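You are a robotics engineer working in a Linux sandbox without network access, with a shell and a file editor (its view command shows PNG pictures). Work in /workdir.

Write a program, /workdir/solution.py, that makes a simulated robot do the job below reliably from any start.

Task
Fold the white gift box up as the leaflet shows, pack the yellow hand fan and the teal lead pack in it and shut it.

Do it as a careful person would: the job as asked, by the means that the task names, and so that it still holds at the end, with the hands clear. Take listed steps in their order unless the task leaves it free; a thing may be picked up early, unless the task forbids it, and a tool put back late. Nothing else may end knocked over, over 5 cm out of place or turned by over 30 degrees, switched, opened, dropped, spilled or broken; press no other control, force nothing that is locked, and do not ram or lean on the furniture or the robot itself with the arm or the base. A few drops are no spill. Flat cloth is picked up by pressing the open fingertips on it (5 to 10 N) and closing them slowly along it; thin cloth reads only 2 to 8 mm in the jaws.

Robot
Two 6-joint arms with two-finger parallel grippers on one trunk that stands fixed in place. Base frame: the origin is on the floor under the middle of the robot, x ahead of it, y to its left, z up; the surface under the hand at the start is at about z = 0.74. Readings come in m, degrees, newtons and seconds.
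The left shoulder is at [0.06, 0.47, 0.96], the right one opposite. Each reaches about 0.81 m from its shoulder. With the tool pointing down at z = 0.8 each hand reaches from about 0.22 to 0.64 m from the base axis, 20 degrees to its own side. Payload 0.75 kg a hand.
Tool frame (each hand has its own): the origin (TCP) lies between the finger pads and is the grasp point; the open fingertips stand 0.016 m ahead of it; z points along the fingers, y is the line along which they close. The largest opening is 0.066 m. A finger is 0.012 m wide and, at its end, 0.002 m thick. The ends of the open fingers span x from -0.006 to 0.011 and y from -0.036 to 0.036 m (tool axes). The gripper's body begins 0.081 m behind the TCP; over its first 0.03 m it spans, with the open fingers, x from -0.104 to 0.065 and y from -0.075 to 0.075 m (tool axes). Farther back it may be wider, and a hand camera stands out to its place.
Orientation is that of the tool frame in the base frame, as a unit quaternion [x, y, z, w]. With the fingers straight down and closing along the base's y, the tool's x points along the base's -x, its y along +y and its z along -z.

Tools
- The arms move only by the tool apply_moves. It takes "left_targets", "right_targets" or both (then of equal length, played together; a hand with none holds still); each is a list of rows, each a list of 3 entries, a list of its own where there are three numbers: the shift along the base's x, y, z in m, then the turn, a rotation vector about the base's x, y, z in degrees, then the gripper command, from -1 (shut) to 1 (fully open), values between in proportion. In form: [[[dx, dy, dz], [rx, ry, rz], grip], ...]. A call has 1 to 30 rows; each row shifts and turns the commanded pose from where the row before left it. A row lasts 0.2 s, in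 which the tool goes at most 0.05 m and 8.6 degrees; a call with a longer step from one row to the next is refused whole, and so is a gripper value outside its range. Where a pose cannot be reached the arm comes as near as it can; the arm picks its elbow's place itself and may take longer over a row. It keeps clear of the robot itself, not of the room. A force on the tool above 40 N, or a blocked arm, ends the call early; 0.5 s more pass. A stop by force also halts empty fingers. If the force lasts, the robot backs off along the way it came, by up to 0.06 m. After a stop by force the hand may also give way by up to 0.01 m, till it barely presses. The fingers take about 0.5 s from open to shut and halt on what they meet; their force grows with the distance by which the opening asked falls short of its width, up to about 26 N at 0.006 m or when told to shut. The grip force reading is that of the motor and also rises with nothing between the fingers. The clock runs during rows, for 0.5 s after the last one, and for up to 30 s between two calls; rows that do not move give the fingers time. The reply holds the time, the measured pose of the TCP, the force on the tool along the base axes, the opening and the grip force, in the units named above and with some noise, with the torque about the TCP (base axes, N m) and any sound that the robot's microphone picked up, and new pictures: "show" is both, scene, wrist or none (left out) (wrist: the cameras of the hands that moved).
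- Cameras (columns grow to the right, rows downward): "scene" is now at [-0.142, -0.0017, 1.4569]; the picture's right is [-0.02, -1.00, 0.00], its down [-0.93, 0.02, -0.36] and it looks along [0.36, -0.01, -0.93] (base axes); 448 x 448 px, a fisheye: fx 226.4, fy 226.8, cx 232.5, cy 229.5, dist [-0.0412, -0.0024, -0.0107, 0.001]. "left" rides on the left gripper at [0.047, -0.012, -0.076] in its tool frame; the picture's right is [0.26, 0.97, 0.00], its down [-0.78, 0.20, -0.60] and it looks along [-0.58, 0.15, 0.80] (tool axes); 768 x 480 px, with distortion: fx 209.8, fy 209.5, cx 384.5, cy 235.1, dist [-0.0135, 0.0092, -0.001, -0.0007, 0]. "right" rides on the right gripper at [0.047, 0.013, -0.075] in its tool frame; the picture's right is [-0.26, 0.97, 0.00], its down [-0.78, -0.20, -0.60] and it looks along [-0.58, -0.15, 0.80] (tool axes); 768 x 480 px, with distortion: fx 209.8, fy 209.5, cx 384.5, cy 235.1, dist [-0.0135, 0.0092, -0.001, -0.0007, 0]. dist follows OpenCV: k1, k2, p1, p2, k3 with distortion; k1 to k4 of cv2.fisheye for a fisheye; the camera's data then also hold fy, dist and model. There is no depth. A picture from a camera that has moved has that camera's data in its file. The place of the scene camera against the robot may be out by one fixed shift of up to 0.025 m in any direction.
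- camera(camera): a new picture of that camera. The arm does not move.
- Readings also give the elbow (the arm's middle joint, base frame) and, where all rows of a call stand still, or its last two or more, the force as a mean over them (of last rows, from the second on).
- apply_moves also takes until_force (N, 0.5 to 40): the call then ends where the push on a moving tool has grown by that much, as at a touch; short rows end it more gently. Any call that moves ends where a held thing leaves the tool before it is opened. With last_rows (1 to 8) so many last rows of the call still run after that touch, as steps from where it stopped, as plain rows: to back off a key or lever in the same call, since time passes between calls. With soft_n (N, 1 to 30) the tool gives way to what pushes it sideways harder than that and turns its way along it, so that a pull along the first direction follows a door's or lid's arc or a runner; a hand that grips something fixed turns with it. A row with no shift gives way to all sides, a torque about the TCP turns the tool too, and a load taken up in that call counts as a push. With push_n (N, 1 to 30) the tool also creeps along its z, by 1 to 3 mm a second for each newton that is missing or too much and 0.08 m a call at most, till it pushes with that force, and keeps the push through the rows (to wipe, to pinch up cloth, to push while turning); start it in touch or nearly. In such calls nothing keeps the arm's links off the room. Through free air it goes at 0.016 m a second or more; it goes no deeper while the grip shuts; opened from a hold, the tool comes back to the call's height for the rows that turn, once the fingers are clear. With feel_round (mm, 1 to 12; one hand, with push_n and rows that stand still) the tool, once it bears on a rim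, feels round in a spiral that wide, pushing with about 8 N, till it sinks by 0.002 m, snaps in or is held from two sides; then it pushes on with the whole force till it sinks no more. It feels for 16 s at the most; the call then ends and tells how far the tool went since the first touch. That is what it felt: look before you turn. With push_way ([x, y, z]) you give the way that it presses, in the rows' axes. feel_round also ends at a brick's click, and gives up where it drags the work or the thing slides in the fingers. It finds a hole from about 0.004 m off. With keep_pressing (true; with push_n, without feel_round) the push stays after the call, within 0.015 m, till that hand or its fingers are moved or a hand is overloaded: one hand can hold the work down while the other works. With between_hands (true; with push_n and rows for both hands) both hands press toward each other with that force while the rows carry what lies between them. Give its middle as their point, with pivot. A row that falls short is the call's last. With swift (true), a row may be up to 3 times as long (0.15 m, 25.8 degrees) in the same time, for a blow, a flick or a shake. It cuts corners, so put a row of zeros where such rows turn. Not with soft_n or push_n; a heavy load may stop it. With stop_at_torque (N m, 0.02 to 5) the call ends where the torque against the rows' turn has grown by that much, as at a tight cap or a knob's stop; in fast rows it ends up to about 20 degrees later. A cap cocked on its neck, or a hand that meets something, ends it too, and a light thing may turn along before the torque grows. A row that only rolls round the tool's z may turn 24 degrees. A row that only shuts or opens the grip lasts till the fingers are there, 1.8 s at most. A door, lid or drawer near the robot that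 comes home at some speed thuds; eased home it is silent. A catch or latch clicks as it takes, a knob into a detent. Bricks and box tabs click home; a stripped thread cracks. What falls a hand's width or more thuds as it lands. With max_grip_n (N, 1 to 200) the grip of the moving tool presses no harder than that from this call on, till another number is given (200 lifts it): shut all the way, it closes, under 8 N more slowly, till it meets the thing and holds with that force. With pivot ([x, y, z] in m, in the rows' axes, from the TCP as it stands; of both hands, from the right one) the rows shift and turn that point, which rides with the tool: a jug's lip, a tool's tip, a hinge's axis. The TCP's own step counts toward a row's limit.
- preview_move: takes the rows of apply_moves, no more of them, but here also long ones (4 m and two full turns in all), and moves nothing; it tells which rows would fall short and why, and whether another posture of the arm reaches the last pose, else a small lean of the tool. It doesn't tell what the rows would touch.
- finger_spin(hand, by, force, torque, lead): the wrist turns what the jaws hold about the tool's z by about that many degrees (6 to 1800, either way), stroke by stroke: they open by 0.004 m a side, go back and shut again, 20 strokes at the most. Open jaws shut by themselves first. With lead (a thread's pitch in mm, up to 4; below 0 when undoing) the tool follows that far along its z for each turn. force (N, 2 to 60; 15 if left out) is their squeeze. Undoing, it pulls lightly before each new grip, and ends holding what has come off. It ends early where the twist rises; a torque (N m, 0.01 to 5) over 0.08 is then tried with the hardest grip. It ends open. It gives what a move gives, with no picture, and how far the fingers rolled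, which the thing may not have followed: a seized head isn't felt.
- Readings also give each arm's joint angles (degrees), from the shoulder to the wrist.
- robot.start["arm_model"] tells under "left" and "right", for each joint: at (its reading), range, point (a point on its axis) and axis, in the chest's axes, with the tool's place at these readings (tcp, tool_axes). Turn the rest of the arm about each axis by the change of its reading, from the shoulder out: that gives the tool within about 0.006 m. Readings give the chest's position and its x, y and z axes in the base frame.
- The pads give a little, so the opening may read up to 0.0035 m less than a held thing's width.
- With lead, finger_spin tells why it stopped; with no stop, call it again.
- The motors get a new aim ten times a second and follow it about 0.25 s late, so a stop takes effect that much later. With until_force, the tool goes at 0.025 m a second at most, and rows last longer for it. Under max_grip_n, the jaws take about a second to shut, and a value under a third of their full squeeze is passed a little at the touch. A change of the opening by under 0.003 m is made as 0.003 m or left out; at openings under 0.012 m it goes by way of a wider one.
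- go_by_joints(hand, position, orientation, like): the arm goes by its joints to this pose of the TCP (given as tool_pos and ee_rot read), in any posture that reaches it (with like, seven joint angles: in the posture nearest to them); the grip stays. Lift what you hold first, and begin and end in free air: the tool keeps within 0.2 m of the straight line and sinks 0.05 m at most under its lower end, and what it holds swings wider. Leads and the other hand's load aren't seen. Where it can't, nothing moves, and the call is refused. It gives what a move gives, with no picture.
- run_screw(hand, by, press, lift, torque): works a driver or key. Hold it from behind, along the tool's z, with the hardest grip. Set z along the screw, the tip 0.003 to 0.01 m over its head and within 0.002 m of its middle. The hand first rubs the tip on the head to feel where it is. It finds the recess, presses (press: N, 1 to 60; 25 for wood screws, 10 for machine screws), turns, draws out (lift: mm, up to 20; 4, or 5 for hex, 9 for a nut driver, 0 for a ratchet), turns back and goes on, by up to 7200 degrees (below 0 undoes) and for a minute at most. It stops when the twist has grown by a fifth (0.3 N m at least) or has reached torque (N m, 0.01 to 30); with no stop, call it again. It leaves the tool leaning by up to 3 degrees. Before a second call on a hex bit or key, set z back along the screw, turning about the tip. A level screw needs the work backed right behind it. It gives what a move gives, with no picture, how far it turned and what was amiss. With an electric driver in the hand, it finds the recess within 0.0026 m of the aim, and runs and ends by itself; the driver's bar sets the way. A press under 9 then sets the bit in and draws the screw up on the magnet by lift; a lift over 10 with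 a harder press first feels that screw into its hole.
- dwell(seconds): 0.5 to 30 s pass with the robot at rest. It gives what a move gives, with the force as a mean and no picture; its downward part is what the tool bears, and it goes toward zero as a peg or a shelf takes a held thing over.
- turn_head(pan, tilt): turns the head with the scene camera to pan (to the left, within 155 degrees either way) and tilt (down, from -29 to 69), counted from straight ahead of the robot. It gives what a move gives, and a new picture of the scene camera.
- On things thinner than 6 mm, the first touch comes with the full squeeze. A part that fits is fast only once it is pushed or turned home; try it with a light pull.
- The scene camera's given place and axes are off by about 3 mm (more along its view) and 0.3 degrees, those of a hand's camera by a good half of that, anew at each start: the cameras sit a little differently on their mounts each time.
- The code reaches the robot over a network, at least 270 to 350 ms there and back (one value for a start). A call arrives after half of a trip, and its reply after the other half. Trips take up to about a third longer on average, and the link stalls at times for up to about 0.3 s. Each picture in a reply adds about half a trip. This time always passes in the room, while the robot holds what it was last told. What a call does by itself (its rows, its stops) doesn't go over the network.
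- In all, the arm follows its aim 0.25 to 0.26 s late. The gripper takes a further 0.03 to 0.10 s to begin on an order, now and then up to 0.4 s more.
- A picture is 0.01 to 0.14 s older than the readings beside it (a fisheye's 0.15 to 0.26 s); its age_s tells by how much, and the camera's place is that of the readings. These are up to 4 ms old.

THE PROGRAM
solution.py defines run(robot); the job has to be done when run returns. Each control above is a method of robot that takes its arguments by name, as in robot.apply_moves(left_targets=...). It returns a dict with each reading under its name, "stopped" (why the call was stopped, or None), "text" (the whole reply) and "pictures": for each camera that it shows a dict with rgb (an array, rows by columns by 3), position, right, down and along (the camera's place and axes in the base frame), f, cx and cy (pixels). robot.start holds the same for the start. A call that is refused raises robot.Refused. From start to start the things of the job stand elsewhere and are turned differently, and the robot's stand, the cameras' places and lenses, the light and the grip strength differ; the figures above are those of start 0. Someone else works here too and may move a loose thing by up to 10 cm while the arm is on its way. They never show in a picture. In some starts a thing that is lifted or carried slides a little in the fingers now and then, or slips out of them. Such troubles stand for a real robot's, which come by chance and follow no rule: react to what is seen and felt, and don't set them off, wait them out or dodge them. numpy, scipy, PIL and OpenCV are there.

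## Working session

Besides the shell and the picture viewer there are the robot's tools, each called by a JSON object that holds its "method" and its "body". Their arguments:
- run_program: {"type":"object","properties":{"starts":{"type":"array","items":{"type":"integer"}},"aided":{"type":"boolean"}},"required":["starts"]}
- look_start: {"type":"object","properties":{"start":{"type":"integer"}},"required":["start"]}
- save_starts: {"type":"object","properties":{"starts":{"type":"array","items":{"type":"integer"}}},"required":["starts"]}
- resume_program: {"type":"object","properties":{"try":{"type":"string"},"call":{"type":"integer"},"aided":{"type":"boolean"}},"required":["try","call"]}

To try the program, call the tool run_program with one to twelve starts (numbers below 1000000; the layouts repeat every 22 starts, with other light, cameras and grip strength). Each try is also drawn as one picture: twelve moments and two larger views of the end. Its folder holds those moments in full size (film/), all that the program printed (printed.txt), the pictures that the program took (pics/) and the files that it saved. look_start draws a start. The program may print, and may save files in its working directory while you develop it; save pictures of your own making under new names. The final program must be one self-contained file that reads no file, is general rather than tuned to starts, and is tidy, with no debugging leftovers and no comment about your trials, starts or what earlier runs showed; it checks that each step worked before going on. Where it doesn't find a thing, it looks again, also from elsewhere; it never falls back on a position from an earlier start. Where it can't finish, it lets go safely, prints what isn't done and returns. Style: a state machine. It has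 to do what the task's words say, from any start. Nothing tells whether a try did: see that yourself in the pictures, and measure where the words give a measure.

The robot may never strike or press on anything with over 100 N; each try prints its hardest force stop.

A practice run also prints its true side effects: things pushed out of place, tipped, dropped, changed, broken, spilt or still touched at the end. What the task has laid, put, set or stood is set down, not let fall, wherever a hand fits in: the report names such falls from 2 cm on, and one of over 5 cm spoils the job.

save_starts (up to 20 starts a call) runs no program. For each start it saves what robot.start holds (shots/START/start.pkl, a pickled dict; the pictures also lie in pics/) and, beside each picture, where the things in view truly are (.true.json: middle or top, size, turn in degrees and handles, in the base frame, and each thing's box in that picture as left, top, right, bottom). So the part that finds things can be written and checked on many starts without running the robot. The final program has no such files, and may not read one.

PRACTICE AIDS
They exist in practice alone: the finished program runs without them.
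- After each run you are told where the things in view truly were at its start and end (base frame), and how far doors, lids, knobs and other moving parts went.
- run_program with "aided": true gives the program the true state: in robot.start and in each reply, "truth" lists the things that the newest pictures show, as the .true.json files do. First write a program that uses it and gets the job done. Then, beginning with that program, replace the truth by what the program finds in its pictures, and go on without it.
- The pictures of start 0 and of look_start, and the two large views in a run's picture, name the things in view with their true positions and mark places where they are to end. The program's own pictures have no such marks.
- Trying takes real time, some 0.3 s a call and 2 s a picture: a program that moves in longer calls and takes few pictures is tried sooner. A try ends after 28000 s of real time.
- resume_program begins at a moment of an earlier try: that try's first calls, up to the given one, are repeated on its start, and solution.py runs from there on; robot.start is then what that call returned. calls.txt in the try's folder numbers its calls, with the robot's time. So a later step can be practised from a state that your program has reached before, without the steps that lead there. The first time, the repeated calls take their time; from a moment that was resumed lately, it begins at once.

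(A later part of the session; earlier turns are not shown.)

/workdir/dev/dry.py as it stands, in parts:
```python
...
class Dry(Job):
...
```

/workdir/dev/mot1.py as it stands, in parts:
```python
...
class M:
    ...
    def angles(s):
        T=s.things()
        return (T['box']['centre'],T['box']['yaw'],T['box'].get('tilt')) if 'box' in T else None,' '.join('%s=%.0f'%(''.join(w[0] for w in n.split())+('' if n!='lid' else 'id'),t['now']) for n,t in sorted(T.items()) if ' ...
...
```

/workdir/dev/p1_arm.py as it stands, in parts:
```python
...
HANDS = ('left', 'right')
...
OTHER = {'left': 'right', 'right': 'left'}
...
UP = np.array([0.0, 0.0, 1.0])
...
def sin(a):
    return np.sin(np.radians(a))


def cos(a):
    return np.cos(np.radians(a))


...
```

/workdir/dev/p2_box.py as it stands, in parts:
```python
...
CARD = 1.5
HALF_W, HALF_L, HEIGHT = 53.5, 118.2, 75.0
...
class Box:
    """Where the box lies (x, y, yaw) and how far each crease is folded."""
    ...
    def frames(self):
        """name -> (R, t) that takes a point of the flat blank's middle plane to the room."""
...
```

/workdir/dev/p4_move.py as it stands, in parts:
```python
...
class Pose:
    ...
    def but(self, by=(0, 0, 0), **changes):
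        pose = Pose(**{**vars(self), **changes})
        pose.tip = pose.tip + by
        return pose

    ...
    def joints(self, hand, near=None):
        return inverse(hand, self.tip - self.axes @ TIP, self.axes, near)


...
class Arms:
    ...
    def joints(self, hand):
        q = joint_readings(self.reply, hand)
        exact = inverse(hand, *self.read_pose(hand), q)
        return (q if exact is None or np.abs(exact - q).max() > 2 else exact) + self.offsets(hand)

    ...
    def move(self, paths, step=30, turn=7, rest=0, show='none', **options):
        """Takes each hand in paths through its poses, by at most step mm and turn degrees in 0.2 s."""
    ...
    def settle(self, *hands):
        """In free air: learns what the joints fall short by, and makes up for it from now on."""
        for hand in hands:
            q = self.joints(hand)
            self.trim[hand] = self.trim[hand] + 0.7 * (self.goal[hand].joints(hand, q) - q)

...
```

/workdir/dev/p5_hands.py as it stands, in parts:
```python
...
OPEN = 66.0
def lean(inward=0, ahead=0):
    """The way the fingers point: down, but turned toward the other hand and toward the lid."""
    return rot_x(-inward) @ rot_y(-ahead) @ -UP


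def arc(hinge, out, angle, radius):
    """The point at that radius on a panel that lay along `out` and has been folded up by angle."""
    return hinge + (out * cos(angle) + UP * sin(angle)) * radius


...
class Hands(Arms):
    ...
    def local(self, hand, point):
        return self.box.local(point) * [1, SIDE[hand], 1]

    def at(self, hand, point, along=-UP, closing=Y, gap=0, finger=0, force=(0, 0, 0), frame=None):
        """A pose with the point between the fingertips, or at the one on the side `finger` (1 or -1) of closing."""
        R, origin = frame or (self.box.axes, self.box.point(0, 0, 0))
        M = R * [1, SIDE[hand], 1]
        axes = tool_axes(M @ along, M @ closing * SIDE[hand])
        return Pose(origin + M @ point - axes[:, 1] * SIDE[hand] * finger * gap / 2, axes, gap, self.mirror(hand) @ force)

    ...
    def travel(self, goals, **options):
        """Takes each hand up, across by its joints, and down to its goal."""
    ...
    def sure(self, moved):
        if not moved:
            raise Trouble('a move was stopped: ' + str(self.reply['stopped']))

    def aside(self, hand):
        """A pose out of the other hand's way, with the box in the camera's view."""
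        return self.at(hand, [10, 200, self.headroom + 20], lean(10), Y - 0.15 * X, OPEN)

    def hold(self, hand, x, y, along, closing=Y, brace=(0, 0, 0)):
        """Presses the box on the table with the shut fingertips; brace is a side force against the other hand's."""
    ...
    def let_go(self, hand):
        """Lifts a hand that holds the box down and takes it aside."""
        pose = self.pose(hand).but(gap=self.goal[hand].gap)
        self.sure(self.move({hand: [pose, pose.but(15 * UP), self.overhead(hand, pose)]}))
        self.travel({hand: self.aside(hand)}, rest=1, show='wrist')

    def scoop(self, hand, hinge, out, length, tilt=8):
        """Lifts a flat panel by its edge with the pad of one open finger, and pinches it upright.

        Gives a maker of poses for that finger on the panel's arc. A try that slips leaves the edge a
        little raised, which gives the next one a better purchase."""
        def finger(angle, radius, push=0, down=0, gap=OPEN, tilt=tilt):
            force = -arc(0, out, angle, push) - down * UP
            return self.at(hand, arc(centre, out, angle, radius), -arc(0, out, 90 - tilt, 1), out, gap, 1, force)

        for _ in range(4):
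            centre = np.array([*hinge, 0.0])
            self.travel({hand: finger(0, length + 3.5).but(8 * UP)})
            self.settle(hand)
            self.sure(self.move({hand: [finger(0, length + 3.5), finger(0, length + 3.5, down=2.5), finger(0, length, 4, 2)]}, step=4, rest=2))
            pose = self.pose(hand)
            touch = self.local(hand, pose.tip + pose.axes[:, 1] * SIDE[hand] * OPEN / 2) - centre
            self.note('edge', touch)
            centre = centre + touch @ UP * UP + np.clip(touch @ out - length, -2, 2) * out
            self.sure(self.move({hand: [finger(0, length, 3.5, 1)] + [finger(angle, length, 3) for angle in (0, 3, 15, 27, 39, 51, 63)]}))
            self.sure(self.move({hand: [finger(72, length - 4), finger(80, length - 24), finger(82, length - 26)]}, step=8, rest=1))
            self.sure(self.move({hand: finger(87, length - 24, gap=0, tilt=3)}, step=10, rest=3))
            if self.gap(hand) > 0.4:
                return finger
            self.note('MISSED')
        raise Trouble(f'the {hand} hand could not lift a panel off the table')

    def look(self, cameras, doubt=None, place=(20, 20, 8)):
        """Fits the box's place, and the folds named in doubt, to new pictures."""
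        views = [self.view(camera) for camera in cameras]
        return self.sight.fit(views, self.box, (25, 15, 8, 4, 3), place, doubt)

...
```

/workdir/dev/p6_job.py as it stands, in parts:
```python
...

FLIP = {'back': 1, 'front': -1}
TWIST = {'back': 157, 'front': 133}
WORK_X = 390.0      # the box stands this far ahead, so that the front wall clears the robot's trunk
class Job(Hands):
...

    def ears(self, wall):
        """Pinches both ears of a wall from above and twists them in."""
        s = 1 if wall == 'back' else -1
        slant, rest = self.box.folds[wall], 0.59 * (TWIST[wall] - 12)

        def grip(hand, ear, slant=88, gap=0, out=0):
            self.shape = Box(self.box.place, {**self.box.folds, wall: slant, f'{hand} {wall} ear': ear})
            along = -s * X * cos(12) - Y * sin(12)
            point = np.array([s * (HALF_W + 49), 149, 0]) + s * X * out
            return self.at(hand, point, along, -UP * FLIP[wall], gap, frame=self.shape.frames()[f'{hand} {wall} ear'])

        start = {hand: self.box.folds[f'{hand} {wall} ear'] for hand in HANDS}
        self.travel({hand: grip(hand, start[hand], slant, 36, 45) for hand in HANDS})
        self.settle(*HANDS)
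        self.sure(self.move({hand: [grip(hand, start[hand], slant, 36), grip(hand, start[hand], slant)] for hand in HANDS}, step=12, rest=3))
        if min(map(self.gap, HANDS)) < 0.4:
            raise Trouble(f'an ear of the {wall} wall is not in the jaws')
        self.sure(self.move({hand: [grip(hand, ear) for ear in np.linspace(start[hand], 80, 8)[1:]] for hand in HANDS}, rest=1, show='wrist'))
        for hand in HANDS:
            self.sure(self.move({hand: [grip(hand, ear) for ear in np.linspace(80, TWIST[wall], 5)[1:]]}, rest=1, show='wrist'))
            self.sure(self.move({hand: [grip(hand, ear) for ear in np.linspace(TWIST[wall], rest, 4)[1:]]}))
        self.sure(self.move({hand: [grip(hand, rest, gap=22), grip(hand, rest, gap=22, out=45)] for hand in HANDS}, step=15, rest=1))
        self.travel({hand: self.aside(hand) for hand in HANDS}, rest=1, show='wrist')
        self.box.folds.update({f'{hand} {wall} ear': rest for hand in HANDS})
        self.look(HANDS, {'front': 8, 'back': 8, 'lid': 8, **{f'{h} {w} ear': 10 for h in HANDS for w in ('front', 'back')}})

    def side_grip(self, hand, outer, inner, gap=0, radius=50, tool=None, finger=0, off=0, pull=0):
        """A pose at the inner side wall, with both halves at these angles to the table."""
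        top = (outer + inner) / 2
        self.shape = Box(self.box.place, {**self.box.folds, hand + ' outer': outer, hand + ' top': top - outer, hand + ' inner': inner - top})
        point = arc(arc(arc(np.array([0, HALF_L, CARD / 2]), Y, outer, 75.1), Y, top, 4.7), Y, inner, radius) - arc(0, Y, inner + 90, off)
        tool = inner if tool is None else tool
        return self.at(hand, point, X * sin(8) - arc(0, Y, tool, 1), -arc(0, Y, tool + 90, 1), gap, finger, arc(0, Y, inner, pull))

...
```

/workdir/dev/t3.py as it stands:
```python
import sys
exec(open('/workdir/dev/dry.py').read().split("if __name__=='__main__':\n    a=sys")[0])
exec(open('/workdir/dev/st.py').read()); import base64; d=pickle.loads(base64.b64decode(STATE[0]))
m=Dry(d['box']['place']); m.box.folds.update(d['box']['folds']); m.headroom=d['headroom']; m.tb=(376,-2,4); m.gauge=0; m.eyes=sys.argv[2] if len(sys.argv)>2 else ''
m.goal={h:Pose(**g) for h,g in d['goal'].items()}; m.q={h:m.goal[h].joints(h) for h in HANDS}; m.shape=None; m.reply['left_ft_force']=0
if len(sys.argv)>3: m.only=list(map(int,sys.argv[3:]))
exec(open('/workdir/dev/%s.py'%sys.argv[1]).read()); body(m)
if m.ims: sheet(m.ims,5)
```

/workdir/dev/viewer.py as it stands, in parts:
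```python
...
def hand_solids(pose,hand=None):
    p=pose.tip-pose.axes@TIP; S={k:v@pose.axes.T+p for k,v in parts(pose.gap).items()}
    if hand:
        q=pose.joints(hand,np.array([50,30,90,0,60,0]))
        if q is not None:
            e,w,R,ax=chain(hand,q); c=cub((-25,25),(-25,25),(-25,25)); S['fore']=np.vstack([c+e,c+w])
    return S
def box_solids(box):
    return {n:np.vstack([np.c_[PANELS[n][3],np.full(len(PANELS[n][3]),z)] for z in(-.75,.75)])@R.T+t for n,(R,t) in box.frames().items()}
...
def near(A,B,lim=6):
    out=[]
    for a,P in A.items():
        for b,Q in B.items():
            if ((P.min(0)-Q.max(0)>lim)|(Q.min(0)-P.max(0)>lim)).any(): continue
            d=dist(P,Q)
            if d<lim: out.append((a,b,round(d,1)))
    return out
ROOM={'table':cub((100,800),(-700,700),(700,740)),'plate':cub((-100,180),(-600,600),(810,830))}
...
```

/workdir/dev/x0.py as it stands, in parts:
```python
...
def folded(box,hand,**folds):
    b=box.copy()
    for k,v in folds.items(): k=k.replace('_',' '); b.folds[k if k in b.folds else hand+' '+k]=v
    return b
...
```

{"method": "resume_program", "body": {"try": "048_start2", "call": 121, "aided": true}}

```text
start 2: the program ran to its end; ended at 376 s after 16 calls; force stops 0; side effects: gift box right back ear is still touched; gift box left inner is still touched; picture: runs/049_start2/film.png
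truly, at the start (base frame, m): white gift box middle [0.312, 0.018, 0.741], turned -86.0 degrees; yellow hand fan middle [0.448, 0.446, 0.774], turned -15.0 degrees; white gift box inside top [0.316, 0.018, 0.742], turned -86.0 degrees; teal lead pack middle [0.44, -0.285, 0.751], turned -155.0 degrees; white gift box left back ear middle [0.393, 0.163, 0.741], turned to 0.0 degrees (shut 90.0, open 0.0); white gift box left lid wing middle [0.484, 0.167, 0.741], turned to 0.0 degrees (shut 90.0, open 0.0); white gift box left inner wall middle [0.298, 0.253, 0.741], turned to 0.0 degrees (shut 90.0, open 0.0); white gift box right outer wall middle [0.322, -0.138, 0.741], turned to -0.0 degrees (shut 90.0, open 0.0); white gift box right back ear middle [0.41, -0.116, 0.741], turned to 0.0 degrees (shut 90.0, open 0.0); white gift box left wall top middle [0.3, 0.214, 0.741], turned to 0.0 degrees (shut 90.0, open 0.0); white gift box back wall middle [0.403, 0.024, 0.741], turned to -0.0 degrees (shut 90.0, open 0.0); white gift box right wall top middle [0.324, -0.177, 0.741], turned to 0.0 degrees (shut 90.0, open 0.0); white gift box left outer wall middle [0.303, 0.174, 0.741], turned to -0.0 degrees (shut 90.0, open 0.0); white gift box right front ear middle [0.232, -0.127, 0.741], turned to -0.0 degrees (shut 90.0, open 0.0); white gift box front wall middle [0.222, 0.013, 0.741], turned to -0.0 degrees (shut 90.0, open 0.0); white gift box right inner wall middle [0.327, -0.216, 0.741], turned to 0.0 degrees (shut 90.0, open 0.0)
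truly, at the end (base frame, m): white gift box middle [0.397, -0.002, 0.746], turned -85.0 degrees; yellow hand fan middle [0.448, 0.446, 0.774], turned -15.0 degrees; white gift box inside top [0.401, -0.002, 0.747], turned -85.0 degrees; teal lead pack middle [0.446, -0.303, 0.751], turned -168.0 degrees; white gift box left outer wall middle [0.387, 0.117, 0.779], turned to 89.5 degrees (shut 90.0, open 0.0); white gift box left inner wall middle [0.388, 0.105, 0.782], turned to 101.5 degrees (shut 90.0, open 0.0); white gift box right back ear middle [0.443, -0.116, 0.79], turned to 82.2 degrees (shut 90.0, open 0.0); white gift box left front ear middle [0.354, 0.112, 0.779], turned to 89.4 degrees (shut 90.0, open 0.0); white gift box left wall top middle [0.387, 0.117, 0.817], turned to 66.5 degrees (shut 90.0, open 0.0); white gift box left back ear middle [0.423, 0.118, 0.78], turned to 89.4 degrees (shut 90.0, open 0.0); white gift box right front ear middle [0.372, -0.129, 0.788], turned to 64.9 degrees (shut 90.0, open 0.0); white gift box right outer wall middle [0.41, -0.158, 0.752], turned to 0.0 degrees (shut 90.0, open 0.0); white gift box right wall top middle [0.413, -0.197, 0.754], turned to -0.3 degrees (shut 90.0, open 0.0); white gift box right lid wing middle [0.527, -0.102, 0.847], turned to 80.8 degrees (shut 90.0, open 0.0); white gift box right inner wall middle [0.417, -0.236, 0.755], turned to -0.3 degrees (shut 90.0, open 0.0); white gift box front wall middle [0.34, -0.006, 0.783], turned to 84.8 degrees (shut 90.0, open 0.0)
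truly, parts that move: white gift box left back ear turns from 90 (shut) to 0 (open) degrees: 0 at the start, 0 to 94.4 on the way, 89.4 at the end; white gift box left lid wing turns from 90 (shut) to 0 (open) degrees: 0 at the start, 0 to 89.1 on the way, 88.9 at the end; white gift box left inner wall turns from 90 (shut) to 0 (open) degrees: 0 at the start, 0 to 113.7 on the way, 101.5 at the end; white gift box right outer wall turns from 90 (shut) to 0 (open) degrees: -0 at the start, -0 to 0.8 on the way, 0 at the end; white gift box right back ear turns from 90 (shut) to 0 (open) degrees: 0 at the start, 0 to 99.9 on the way, 82.2 at the end; white gift box left wall top turns from 90 (shut) to 0 (open) degrees: 0 at the start, 0 to 70.6 on the way, 66.5 at the end; white gift box back wall turns from 90 (shut) to 0 (open) degrees: -0 at the start, -0 to 80.3 on the way, 80.3 at the end; white gift box right wall top turns from 90 (shut) to 0 (open) degrees: 0 at the start, -0.3 to 0 on the way, -0.3 at the end
#122  l e[-1  1 -3] | lfe=88 lo=86
#123  r e[-1  0 -1] | box=(389,-20,4.0,6) lbe=83 lfe=83 lo=70
#124  r e[-1  1 -3] w1.0 | box=(393,-6,6.0,5) front=71 lbe=88 lfe=87 lo=84 rfe=65
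#125  r e[-3  2 -3] w1.0 | box=(394,-6,6.0,5) front=88 lfe=89 lo=82
#126  r e[-1  1 -1] | back=74 box=(394,-17,7.0,11) front=85 lbe=84 lfe=87 lo=72
#127  r e[-1  1 -4] w1.0 | box=(395,-17,7.0,10) rbe=100
#128  r e[1 1 0] w0.8 | back=79 box=(397,-8,6.0,1) lbe=88 lo=82 rbe=89
#129  l e[ 0  1 -2] | box=(396,-9,6.0,2) li=31 lt=62
#130  l e[-1  0 -1] | lbe=93 li=40 lt=64
#131  l e[ 1 -2  2] | box=(396,-8,6.0,2) lfe=89 li=82 lo=88 lt=42 rbe=87
#132  l e[-1 -2 -1] | box=(395,-4,6.0,2) lbe=89 li=79 lt=71 rbe=84
#133  l e[-1 -2 -2] | box=(395,-5,6.0,2) li=101 lt=68
#134  l e[-1 -2 -1] | box=(395,-4,6.0,2) li=109 lo=90
#135  l e[ 1 -2  0] w7.5 | box=(396,-3,5.0,2) li=113 rbe=82
#136  l e[2 1 0] w5.5 | box=(397,-3,5.0,2) lt=66
#137  l e[ 0 -1 -2] | li=102
real 91 (397, -3, 5.0, 2) back=80 front=85 lbe=89 lfe=89 li=102 lo=90 lt=66 lw=89 lid=-88 rbe=82 rfe=65 rw=81
```

```bash
cd /workdir; cat > dev/t4.py <<'E'
import sys
exec(open('/workdir/dev/dry.py').read().split("if __name__=='__main__':\n    a=sys")[0])
np.set_printoptions(precision=0,suppress=True,linewidth=200)
m=Dry((390,0,0)); m.box.folds.update({'back':81,'front':90,'lid':-88,'left wing':88,'right wing':88,'left back ear':81,'right back ear':81})
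def grip(hand,ear,flip,tilt,u=49,v=149,s=-1):
    m.shape=Box(m.box.place,{**m.box.folds,f'{hand} front ear':ear})
    return m.at(hand,np.array([s*(HALF_W+u),v,0]),-s*X*cos(tilt)-Y*sin(tilt),-UP*flip,0,frame=m.shape.frames()[f'{hand} front ear'])
for flip in(1,-1):
  for tilt in(12,-12,30):
    print('flip',flip,'tilt',tilt)
    for ear in(-41,0,45,90,133,160):
        p=grip('left',ear,flip,tilt); q=p.joints('left'); S=hand_solids(p,'left')
        print('  ',ear,q,[(a,b,d) for a,b,d in near(S,box_solids(m.shape),6) if not(a[0]=='f' and 'front ear' in b)],near(S,ROOM,22),'ymin',min(v[:,1].min() for v in S.values()).round())
E
timeout 100 python3 dev/t4.py
```

```text
flip 1 tilt 12
   -41 [  53.   21.  116.   -1.   31. -175.] [] [] ymin 88.0
   0 [ 45.  24. 111.  14.  38. 124.] [] [] ymin 106.0
   45 [42. 32. 96. 15. 54. 78.] [] [] ymin 82.0
   90 [45. 41. 79.  9. 69. 41.] [('d405', 'left wing', 1.5)] [] ymin 41.0
   133 [51. 46. 69.  2. 77.  7.] [] [] ymin -15.0
   160 [ 55.  45.  70.  -3.  76. -14.] [('f-1', 'front', 0.0)] [] ymin -50.0
flip 1 tilt -12
   -41 [  52.   34.   92.    1.   66. -177.] [] [] ymin 55.0
   0 [ 53.  33.  93.  -8.  64. 147.] [] [] ymin 65.0
   45 [ 53.  32.  95. -14.  56. 107.] [] [] ymin 51.0
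   90 [ 53.  31.  97. -13.  46.  62.] [] [] ymin 41.0
   133 [52. 31. 98. -3. 40. 11.] [('f-1', 'front', 0.0)] [] ymin 21.0
   160 [ 52.  31.  97.   6.  40. -22.] [('f+1', 'front', 4.9), ('f-1', 'front', 0.0)] [] ymin -0.0
flip 1 tilt 30
   -41 [  53.   17.  130.  -42.    3. -134.] [] [('d405', 'plate', 20.9)] ymin 111.0
   0 [ 37.  22. 121.  55.  29.  80.] [] [] ymin 139.0
   45 [34. 36. 94. 34. 61. 59.] [] [] ymin 104.0
   90 [40. 52. 61. 19. 90. 36.] [('f+1', 'left back ear', 2.7), ('d405', 'left wing', 0.0)] [] ymin 41.0
   133 [ 50.  65.  37.   4. 108.   7.] [] [] ymin -37.0
   160 [ 56.  63.  40.  -7. 106. -14.] [('f-1', 'front', 0.8)] [] ymin -80.0
flip -1 tilt 12
   -41 [ 53.  22. 114.  -1.  32.   5.] [] [] ymin 64.0
   0 [ 45.  24. 110.  14.  38. -55.] [] [] ymin 66.0
   45 [  42.   32.   96.   15.   54. -102.] [] [] ymin 65.0
   90 [  45.   40.   80.    9.   69. -139.] [] [] ymin 41.0
   133 [  51.   45.   71.    2.   76. -173.] [] [] ymin 5.0
   160 [ 55.  44.  72.  -3.  76. 166.] [('f+1', 'front', 0.0)] [] ymin -3.0
flip -1 tilt -12
   -41 [52. 34. 91.  1. 67.  3.] [] [] ymin 24.0
   0 [ 53.  34.  92.  -8.  64. -33.] [] [] ymin 13.0
   45 [ 54.  33.  94. -14.  56. -73.] [] [] ymin 28.0
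   90 [  53.   31.   97.  -14.   45. -117.] [('f+1', 'front', 5.7)] [] ymin 41.0
   133 [  52.   30.   99.   -3.   39. -169.] [('f+1', 'front', 0.0), ('f-1', 'front', 5.9)] [] ymin 35.0
   160 [ 51.  30.  99.   6.  40. 157.] [('f+1', 'front', 0.0), ('f-1', 'front', 4.0)] [] ymin 36.0
flip -1 tilt 30
   -41 [ 53.  17. 129. -33.   4.  37.] [] [] ymin 96.0
   0 [ 38.  22. 120.  54.  29. -99.] [] [] ymin 109.0
   45 [  34.   36.   94.   34.   61. -120.] [] [] ymin 95.0
   90 [  40.   51.   63.   19.   90. -144.] [('f-1', 'left back ear', 5.1), ('cam', 'left wing', 0.0)] [] ymin 41.0
   133 [  50.   63.   40.    4.  107. -173.] [] [] ymin -18.0
   160 [ 56.  61.  43.  -7. 105. 166.] [('f+1', 'front', 0.5)] [] ymin -49.0
```

```bash
cd /workdir
python3 - <<'E'
s=open('dev/p5_hands.py').read()
s=s.replace("def scoop(self, hand, hinge, out, length, tilt=8):","def scoop(self, hand, hinge, out, length, tilt=8, depth=24):")
s=s.replace("finger(80, length - 24), finger(82, length - 26)]}, step=8, rest=1))","finger(80, length - 24), finger(83, length - depth, gap=26)]}, step=10, rest=1))")
s=s.replace("finger(87, length - 24, gap=0, tilt=3)","finger(87, length - depth, gap=0, tilt=3)")
open('dev/p5_hands.py','w').write(s)
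s=open('dev/p6_job.py').read()
a=s.index("    def ears(self"); b=s.index("    def side_grip")
s=s[:a]+'''    def ear_grip(self, hand, wall, ear, slant=88, gap=0, out=0, force=(0, 0, 0)):
        """The pose that holds an ear from above, with the ear and its wall at these angles."""
        s = 1 if wall == 'back' else -1
        self.shape = Box(self.box.place, {**self.box.folds, wall: slant, f'{hand} {wall} ear': ear})
        along = -s * X * cos(12) - Y * sin(12)
        point = np.array([s * (HALF_W + 49), 149, 0]) + s * X * out
        return self.at(hand, point, along, -UP * s, gap, 0, force, self.shape.frames()[f'{hand} {wall} ear'])

    def ears(self, wall):
        """Pinches both ears of a wall from above and twists them in."""
        slant, rest = self.box.folds[wall], 0.59 * (TWIST[wall] - 12)

        def grip(hand, *angles, **more):
            return self.ear_grip(hand, wall, *angles, **more)

'''+s[s.index("        start = {hand: self.box.folds"):b]+'''    def squeeze_front_ears(self):
        """Straddles the front wall and its ears with both hands, and squeezes the ears flat against it."""
        def jaws(x, y, gap, z=48):
            return {hand: self.at(hand, [x, y, z], lean(8), -X, gap, 1) for hand in HANDS}

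        def both(*steps):
            return {hand: [step[hand] for step in steps] for hand in HANDS}

        self.travel(jaws(-64, 158, 38))
        self.settle(*HANDS)
        self.sure(self.move(both(jaws(-64, 125, 38), jaws(-58, 98, 32), jaws(-55, 90, 11)), step=8, rest=3, show='wrist'))
        self.sure(self.move(both(jaws(-55, 98, 30), jaws(-55, 125, 32), jaws(-58, 150, 38)), step=8, rest=1))
        self.travel({hand: self.aside(hand) for hand in HANDS}, rest=1, show='wrist')
        self.box.folds.update({hand + ' front ear': 88 for hand in HANDS})
        self.look(HANDS, {'front': 8, 'back': 8, 'lid': 8, **{f'{h} {w} ear': 10 for h in HANDS for w in ('front', 'back')}})

    def side_pose(self, hand, outer, top, inner, radius, gap=0, tool=None, finger=0, off=0, ahead=4, force=(0, 0, 0)):
        """A pose at the inner side wall, with the outer wall, the top strip and the inner wall at these angles to the table."""
        self.shape = Box(self.box.place, {**self.box.folds, hand + ' outer': outer, hand + ' top': top - outer, hand + ' inner': inner - top})
        point = arc(arc(arc(SIDE_HINGE, Y, outer, 75.1), Y, top, 4.7), Y, inner, radius) - arc(0, Y, inner + 90, off)
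        tool = inner if tool is None else tool
        return self.at(hand, point, X * sin(ahead) - arc(0, Y, tool, 1), -arc(0, Y, tool + 90, 1), gap, finger, force)

    def crease_side(self, hand):
        """Creases the top of a side wall.

        The inner crease is the weaker one, so the jaws clamp it flat while the other is folded."""
        at = partial(self.side_pose, hand)
        self.hold(OTHER[hand], 0, 45, lean(10), -X, -1.5 * Y)
        self.scoop(hand, (0, 198), Y, 73.5, tilt=5, depth=64)
        self.sure(self.move({hand: [at(*angles, 9) for angles in ((20, 28, 88), (45, 50, 89), (70, 72, 90), (89, 89, 90))]}, step=10, rest=1, show='wrist'))
        self.sure(self.move({hand: [at(89, 89, 90, radius, 14, finger=-1, off=1) for radius in (9, -6)]}, step=6, rest=1))
        self.sure(self.move({hand: at(88, 90, 90, -6)}, rest=3, show='wrist'))
        self.sure(self.move({hand: [at(outer, tool, tool, -6) for outer, tool in ((65, 92), (40, 96), (20, 100), (7, 104))]}, step=8, rest=1, show='wrist'))
        self.sure(self.move({hand: [at(25, 102, 102, -6), at(36, 100, 100, -6), at(36, 100, 100, -6, 20)]}, step=8, rest=1))
        self.sure(self.move({hand: at(36, 100, 100, 95, 36)}, step=15, rest=1, show='wrist'))

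    def square_back(self, hand):
        """Holds the back wall upright by its ear."""
        slant, ear = self.box.folds['back'], self.box.folds[hand + ' back ear']
        self.travel({hand: self.ear_grip(hand, 'back', ear, slant, 36, 45)})
        self.settle(hand)
        self.sure(self.move({hand: [self.ear_grip(hand, 'back', ear, slant, 36), self.ear_grip(hand, 'back', ear, slant)]}, step=12, rest=3))
        self.sure(self.move({hand: self.ear_grip(hand, 'back', 86, 91, force=-2 * UP)}, step=4, turn=3, rest=1, show='wrist'))

    def roll_side(self, hand):
        """Raises the outer wall with one finger, and with the other rolls the inner wall over the ears into the box."""
        def lifting(outer, radius=64, tool=35):
            self.shape = Box(self.box.place, {**self.box.folds, hand + ' outer': outer, hand + ' top': 51, hand + ' inner': 14})
            point = arc(SIDE_HINGE, Y, outer, radius) - arc(0, Y, outer + 90, 1)
            return self.at(hand, point, -arc(0, Y, tool, 1), -arc(0, Y, tool + 90, 1), OPEN, 1)

        def rolling(inner, tool, radius, ahead, slack=0):
            tip = self.local(hand, self.side_pose(hand, 90, 170, inner, radius, off=0.75).tip)
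            return self.side_pose(hand, 90, 170, inner, radius, (119 + slack - tip[1]) / sin(tool), tool, -1, 0.75, ahead, -0.5 * Y)

        self.sure(self.move({hand: [self.side_pose(hand, 30, 81, 95, 105, 40, 60, 0, 20, 0), lifting(25, 130), lifting(25, 112)]}, step=15))
        self.sure(self.move({hand: [lifting(29, 80), lifting(45, 68), lifting(65), lifting(80), lifting(90, tool=40)]}, step=8, rest=1, show='wrist'))
        for step in ((165, 42, 24, 0), (185, 50, 27, 4), (210, 64, 32, 9), (235, 80, 38, 15), (255, 88, 44, 15), (264, 90, 48, 15), (270, 90, 48, 15)):
            self.move({hand: rolling(*step)}, step=6, turn=4, rest=1, show='both') or self.move({hand: rolling(*step)}, step=6, turn=4, rest=1, show='both')
'''
s=s.replace("FLIP = {'back': 1, 'front': -1}\n","SIDE_HINGE = np.array([0, HALF_L, CARD / 2])\n")
open('dev/p6_job.py','w').write(s)
E
cat > dev/b5.py <<'E'
def body(m):
    h='left'; o='right'; m.quiet=False
    m.squeeze_front_ears(); m.crease_side(h)
    m.let_go(o); m.look([o],{'front':8,'back':8,'lid':8,'right back ear':8,'right front ear':8})
    m.square_back(o); m.roll_side(h)
    m.move({h:m.goal[h].but(gap=0)},rest=3,show='both')
    m.move({h:m.side_pose(h,90,180,270,48,30,90,0,-2,15)},rest=3,show='both')
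E
./mr b5 037_start2 101; timeout 100 python3 dev/t3.py b5
```

```text
travel<ears 279.3
```

```bash
cd /workdir && ls dev && wc -l dev/*.py solution.py
```

```text
an1.py
an2.py
an3.py
an4.py
an5.py
an6.py
an7.py
an8.py
b1.py
b2.py
b3.py
b4.py
b5.py
dbg.py
dry.py
e1.py
e2.py
e3.py
e4.py
e5.py
e6.py
kin.py
lg.py
mot0.py
mot1.py
ov.py
p1_arm.py
p2_box.py
p3_see.py
p4_move.py
p5_hands.py
p6_job.py
sheet.py
st.py
state.py
t1.py
t2.py
t3.py
t4.py
viewer.py
vis.py
x0.py
x1.py
x2.py
x3.py
x4.py
x5.py
    10 dev/an1.py
    36 dev/an2.py
    42 dev/an3.py
    15 dev/an4.py
    17 dev/an5.py
    18 dev/an6.py
    19 dev/an7.py
    21 dev/an8.py
     3 dev/b1.py
     7 dev/b2.py
    23 dev/b3.py
    32 dev/b4.py
     7 dev/b5.py
    65 dev/dbg.py
    54 dev/dry.py
    19 dev/e1.py
    19 dev/e2.py
    26 dev/e3.py
    11 dev/e4.py
    10 dev/e5.py
    33 dev/e6.py
    30 dev/kin.py
    10 dev/lg.py
    49 dev/mot0.py
    72 dev/mot1.py
    18 dev/ov.py
   121 dev/p1_arm.py
   118 dev/p2_box.py
   237 dev/p3_see.py
   151 dev/p4_move.py
   121 dev/p5_hands.py
   210 dev/p6_job.py
    16 dev/sheet.py
     1 dev/st.py
     4 dev/state.py
    14 dev/t1.py
    10 dev/t2.py
     8 dev/t3.py
    13 dev/t4.py
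    73 dev/viewer.py
    24 dev/vis.py
    52 dev/x0.py
    32 dev/x1.py
    47 dev/x2.py
    18 dev/x3.py
    45 dev/x4.py
    20 dev/x5.py
  1031 solution.py
  3032 total
```

{"method": "resume_program", "body": {"try": "037_start2", "call": 101, "aided": true}}

```text
start 2: the program ran to its end; ended at 374 s after 33 calls; force stops 0; side effects: gift box right back ear is still touched; picture: runs/050_start2/film.png
truly, at the start (base frame, m): white gift box middle [0.312, 0.018, 0.741], turned -86.0 degrees; yellow hand fan middle [0.448, 0.446, 0.774], turned -15.0 degrees; white gift box inside top [0.316, 0.018, 0.742], turned -86.0 degrees; teal lead pack middle [0.44, -0.285, 0.751], turned -155.0 degrees; white gift box left back ear middle [0.393, 0.163, 0.741], turned to 0.0 degrees (shut 90.0, open 0.0); white gift box left lid wing middle [0.484, 0.167, 0.741], turned to 0.0 degrees (shut 90.0, open 0.0); white gift box left inner wall middle [0.298, 0.253, 0.741], turned to 0.0 degrees (shut 90.0, open 0.0); white gift box right outer wall middle [0.322, -0.138, 0.741], turned to -0.0 degrees (shut 90.0, open 0.0); white gift box right back ear middle [0.41, -0.116, 0.741], turned to 0.0 degrees (shut 90.0, open 0.0); white gift box left wall top middle [0.3, 0.214, 0.741], turned to 0.0 degrees (shut 90.0, open 0.0); white gift box back wall middle [0.403, 0.024, 0.741], turned to -0.0 degrees (shut 90.0, open 0.0); white gift box right wall top middle [0.324, -0.177, 0.741], turned to 0.0 degrees (shut 90.0, open 0.0); white gift box left outer wall middle [0.303, 0.174, 0.741], turned to -0.0 degrees (shut 90.0, open 0.0); white gift box right front ear middle [0.232, -0.127, 0.741], turned to -0.0 degrees (shut 90.0, open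 0.0); white gift box front wall middle [0.222, 0.013, 0.741], turned to -0.0 degrees (shut 90.0, open 0.0); white gift box right inner wall middle [0.327, -0.216, 0.741], turned to 0.0 degrees (shut 90.0, open 0.0)
truly, at the end (base frame, m): white gift box middle [0.389, 0.001, 0.741], turned -88.0 degrees; yellow hand fan middle [0.448, 0.446, 0.774], turned -15.0 degrees; white gift box inside top [0.393, 0.001, 0.742], turned -88.0 degrees; teal lead pack middle [0.442, -0.288, 0.751], turned -158.0 degrees; white gift box left front ear middle [0.357, 0.117, 0.777], turned to 87.9 degrees (shut 90.0, open 0.0); white gift box left back ear middle [0.416, 0.124, 0.776], turned to 73.4 degrees (shut 90.0, open 0.0); white gift box right back ear middle [0.421, -0.117, 0.776], turned to 84.7 degrees (shut 90.0, open 0.0); white gift box left outer wall middle [0.385, 0.157, 0.742], turned to 0.4 degrees (shut 90.0, open 0.0); white gift box right front ear middle [0.363, -0.118, 0.777], turned to 85.4 degrees (shut 90.0, open 0.0); white gift box right lid wing middle [0.493, -0.111, 0.849], turned to 80.9 degrees (shut 90.0, open 0.0); white gift box left wall top middle [0.384, 0.196, 0.744], turned to 49.9 degrees (shut 90.0, open 0.0); white gift box right outer wall middle [0.394, -0.155, 0.741], turned to 0.1 degrees (shut 90.0, open 0.0); white gift box left inner wall middle [0.384, 0.206, 0.781], turned to 25.0 degrees (shut 90.0, open 0.0); white gift box right wall top middle [0.395, -0.195, 0.741], turned to 0.0 degrees (shut 90.0, open 0.0); white gift box left lid wing middle [0.487, 0.114, 0.849], turned to 89.1 degrees (shut 90.0, open 0.0); white gift box front wall middle [0.336, -0.001, 0.778], turned to 90.1 degrees (shut 90.0, open 0.0)
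truly, parts that move: white gift box left back ear turns from 90 (shut) to 0 (open) degrees: 0 at the start, 0 to 88.5 on the way, 73.4 at the end; white gift box left lid wing turns from 90 (shut) to 0 (open) degrees: 0 at the start, 0 to 89.6 on the way, 89.1 at the end; white gift box left inner wall turns from 90 (shut) to 0 (open) degrees: 0 at the start, 0 to 77.2 on the way, 25 at the end; white gift box right outer wall turns from 90 (shut) to 0 (open) degrees: -0 at the start, -0 to 0.8 on the way, 0.1 at the end; white gift box right back ear turns from 90 (shut) to 0 (open) degrees: 0 at the start, 0 to 85.7 on the way, 84.7 at the end; white gift box left wall top turns from 90 (shut) to 0 (open) degrees: 0 at the start, -0.2 to 99.1 on the way, 49.9 at the end; white gift box back wall turns from 90 (shut) to 0 (open) degrees: -0 at the start, -0 to 92 on the way, 92 at the end; white gift box right wall top turns from 90 (shut) to 0 (open) degrees: 0 at the start, 0 to 0 on the way, 0 at the end
#103 squeeze_fr l e[ 1  3 -3] r e[ 1  3 -4] | back=77 box=(393,1,2.0,0) front=89 lfe=164 rfe=160
#104 squeeze_fr l e[-1  0 -2] r e[ 1  1 -1] | box=(392,2,2.0,0) lfe=88 rfe=86
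  look 105 t295 [395.  -1.   2.] err [-1.1 -1.1  0.6] 260 front=90/90(0) back=75/77(26) lid=-87/-90(1) lfe=87/88(14) lbe=87/81(17) rfe=88/86(14) rbe=83/82(18)
#106 travel<hold | lid=-87
#107 hold<crease_sid r e[ 0  1 -2] | 
#109 scoop<crease_sid l e[-2 -1  0] | 
  . edge [-2.  72.6 -0.5]
#110 scoop<crease_sid l e[-5 -3 -4] | box=(391,1,2.0,0) li=40 lo=7 lt=16
#111 scoop<crease_sid l e[ 1  1 -2] | li=72 lo=0 lt=9
#112 scoop<crease_sid l e[ 1 -1 -1] w0.8 | li=77
#113 crease_sid l e[ 0  2 -3] w0.8 | back=75 box=(391,1,3.0,0) lbe=88 li=4 lo=87 lt=0
#114 crease_sid l e[ 1 -1 -2] | lbe=86 li=25 lo=78 lt=3
#115 crease_sid l e[ 1  1 -2] w1.3 | lbe=88 li=6 lo=86
#116 crease_sid l e[ 0 -2 -1] w1.3 | box=(390,1,3.0,0) lbe=81 li=1 lo=5 lt=99
#117 crease_sid l e[ 0  0 -1] | li=16 lo=28 lt=52
#118 crease_sid l e[ 0  1 -4] | 
#119 let_go r e[0 3 2] | 
  look 120 t340 [393.  -2.   2.] err [-0.8 -1.   0.3] 131 front=90/90(0) back=69/75(10) lid=-84/-86(6) rbe=84/82(7) rfe=88/85(13)
#122 square_bac r e[ 3 -1  6] w0.8 | rbe=84
#123 square_bac r e[ 6 -1 12] w0.8 | back=92 box=(391,1,2.0,1) rbe=86
#124 roll_side l e[-1  2 -2] | box=(390,1,2.0,1) lo=0
#125 roll_side l e[ 1  3 -5] | box=(390,1,2.0,0) li=47
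#126 roll_side l e[ 1 -2  5] | box=(389,1,2.0,0) lfe=90 li=26
#127 roll_side l e[ 1 -3  9] | 
#128 roll_side l e[ 2 -5 11] | box=(389,0,2.0,0) lfe=92
#129 roll_side l e[ 0 -7  7] | lfe=95
#130 roll_side l e[-2 -8  6] | 
#131 roll_side l e[-3 -2 -2] | box=(389,1,2.0,0) lbe=73 lfe=88 lt=50
#132 roll_side l e[-3 -2 -2] w5.5 | 
#133  l e[-2 -1 -1] w0.8 | box=(390,1,2.0,0) lfe=90
#134  l e[-1 -1 -2] | lfe=88
real 175 (390, 1, 2.0, 0) back=92 front=90 lbe=73 lfe=88 li=25 lt=50 lw=89 lid=-86 rbe=85 rfe=85 rw=81
```

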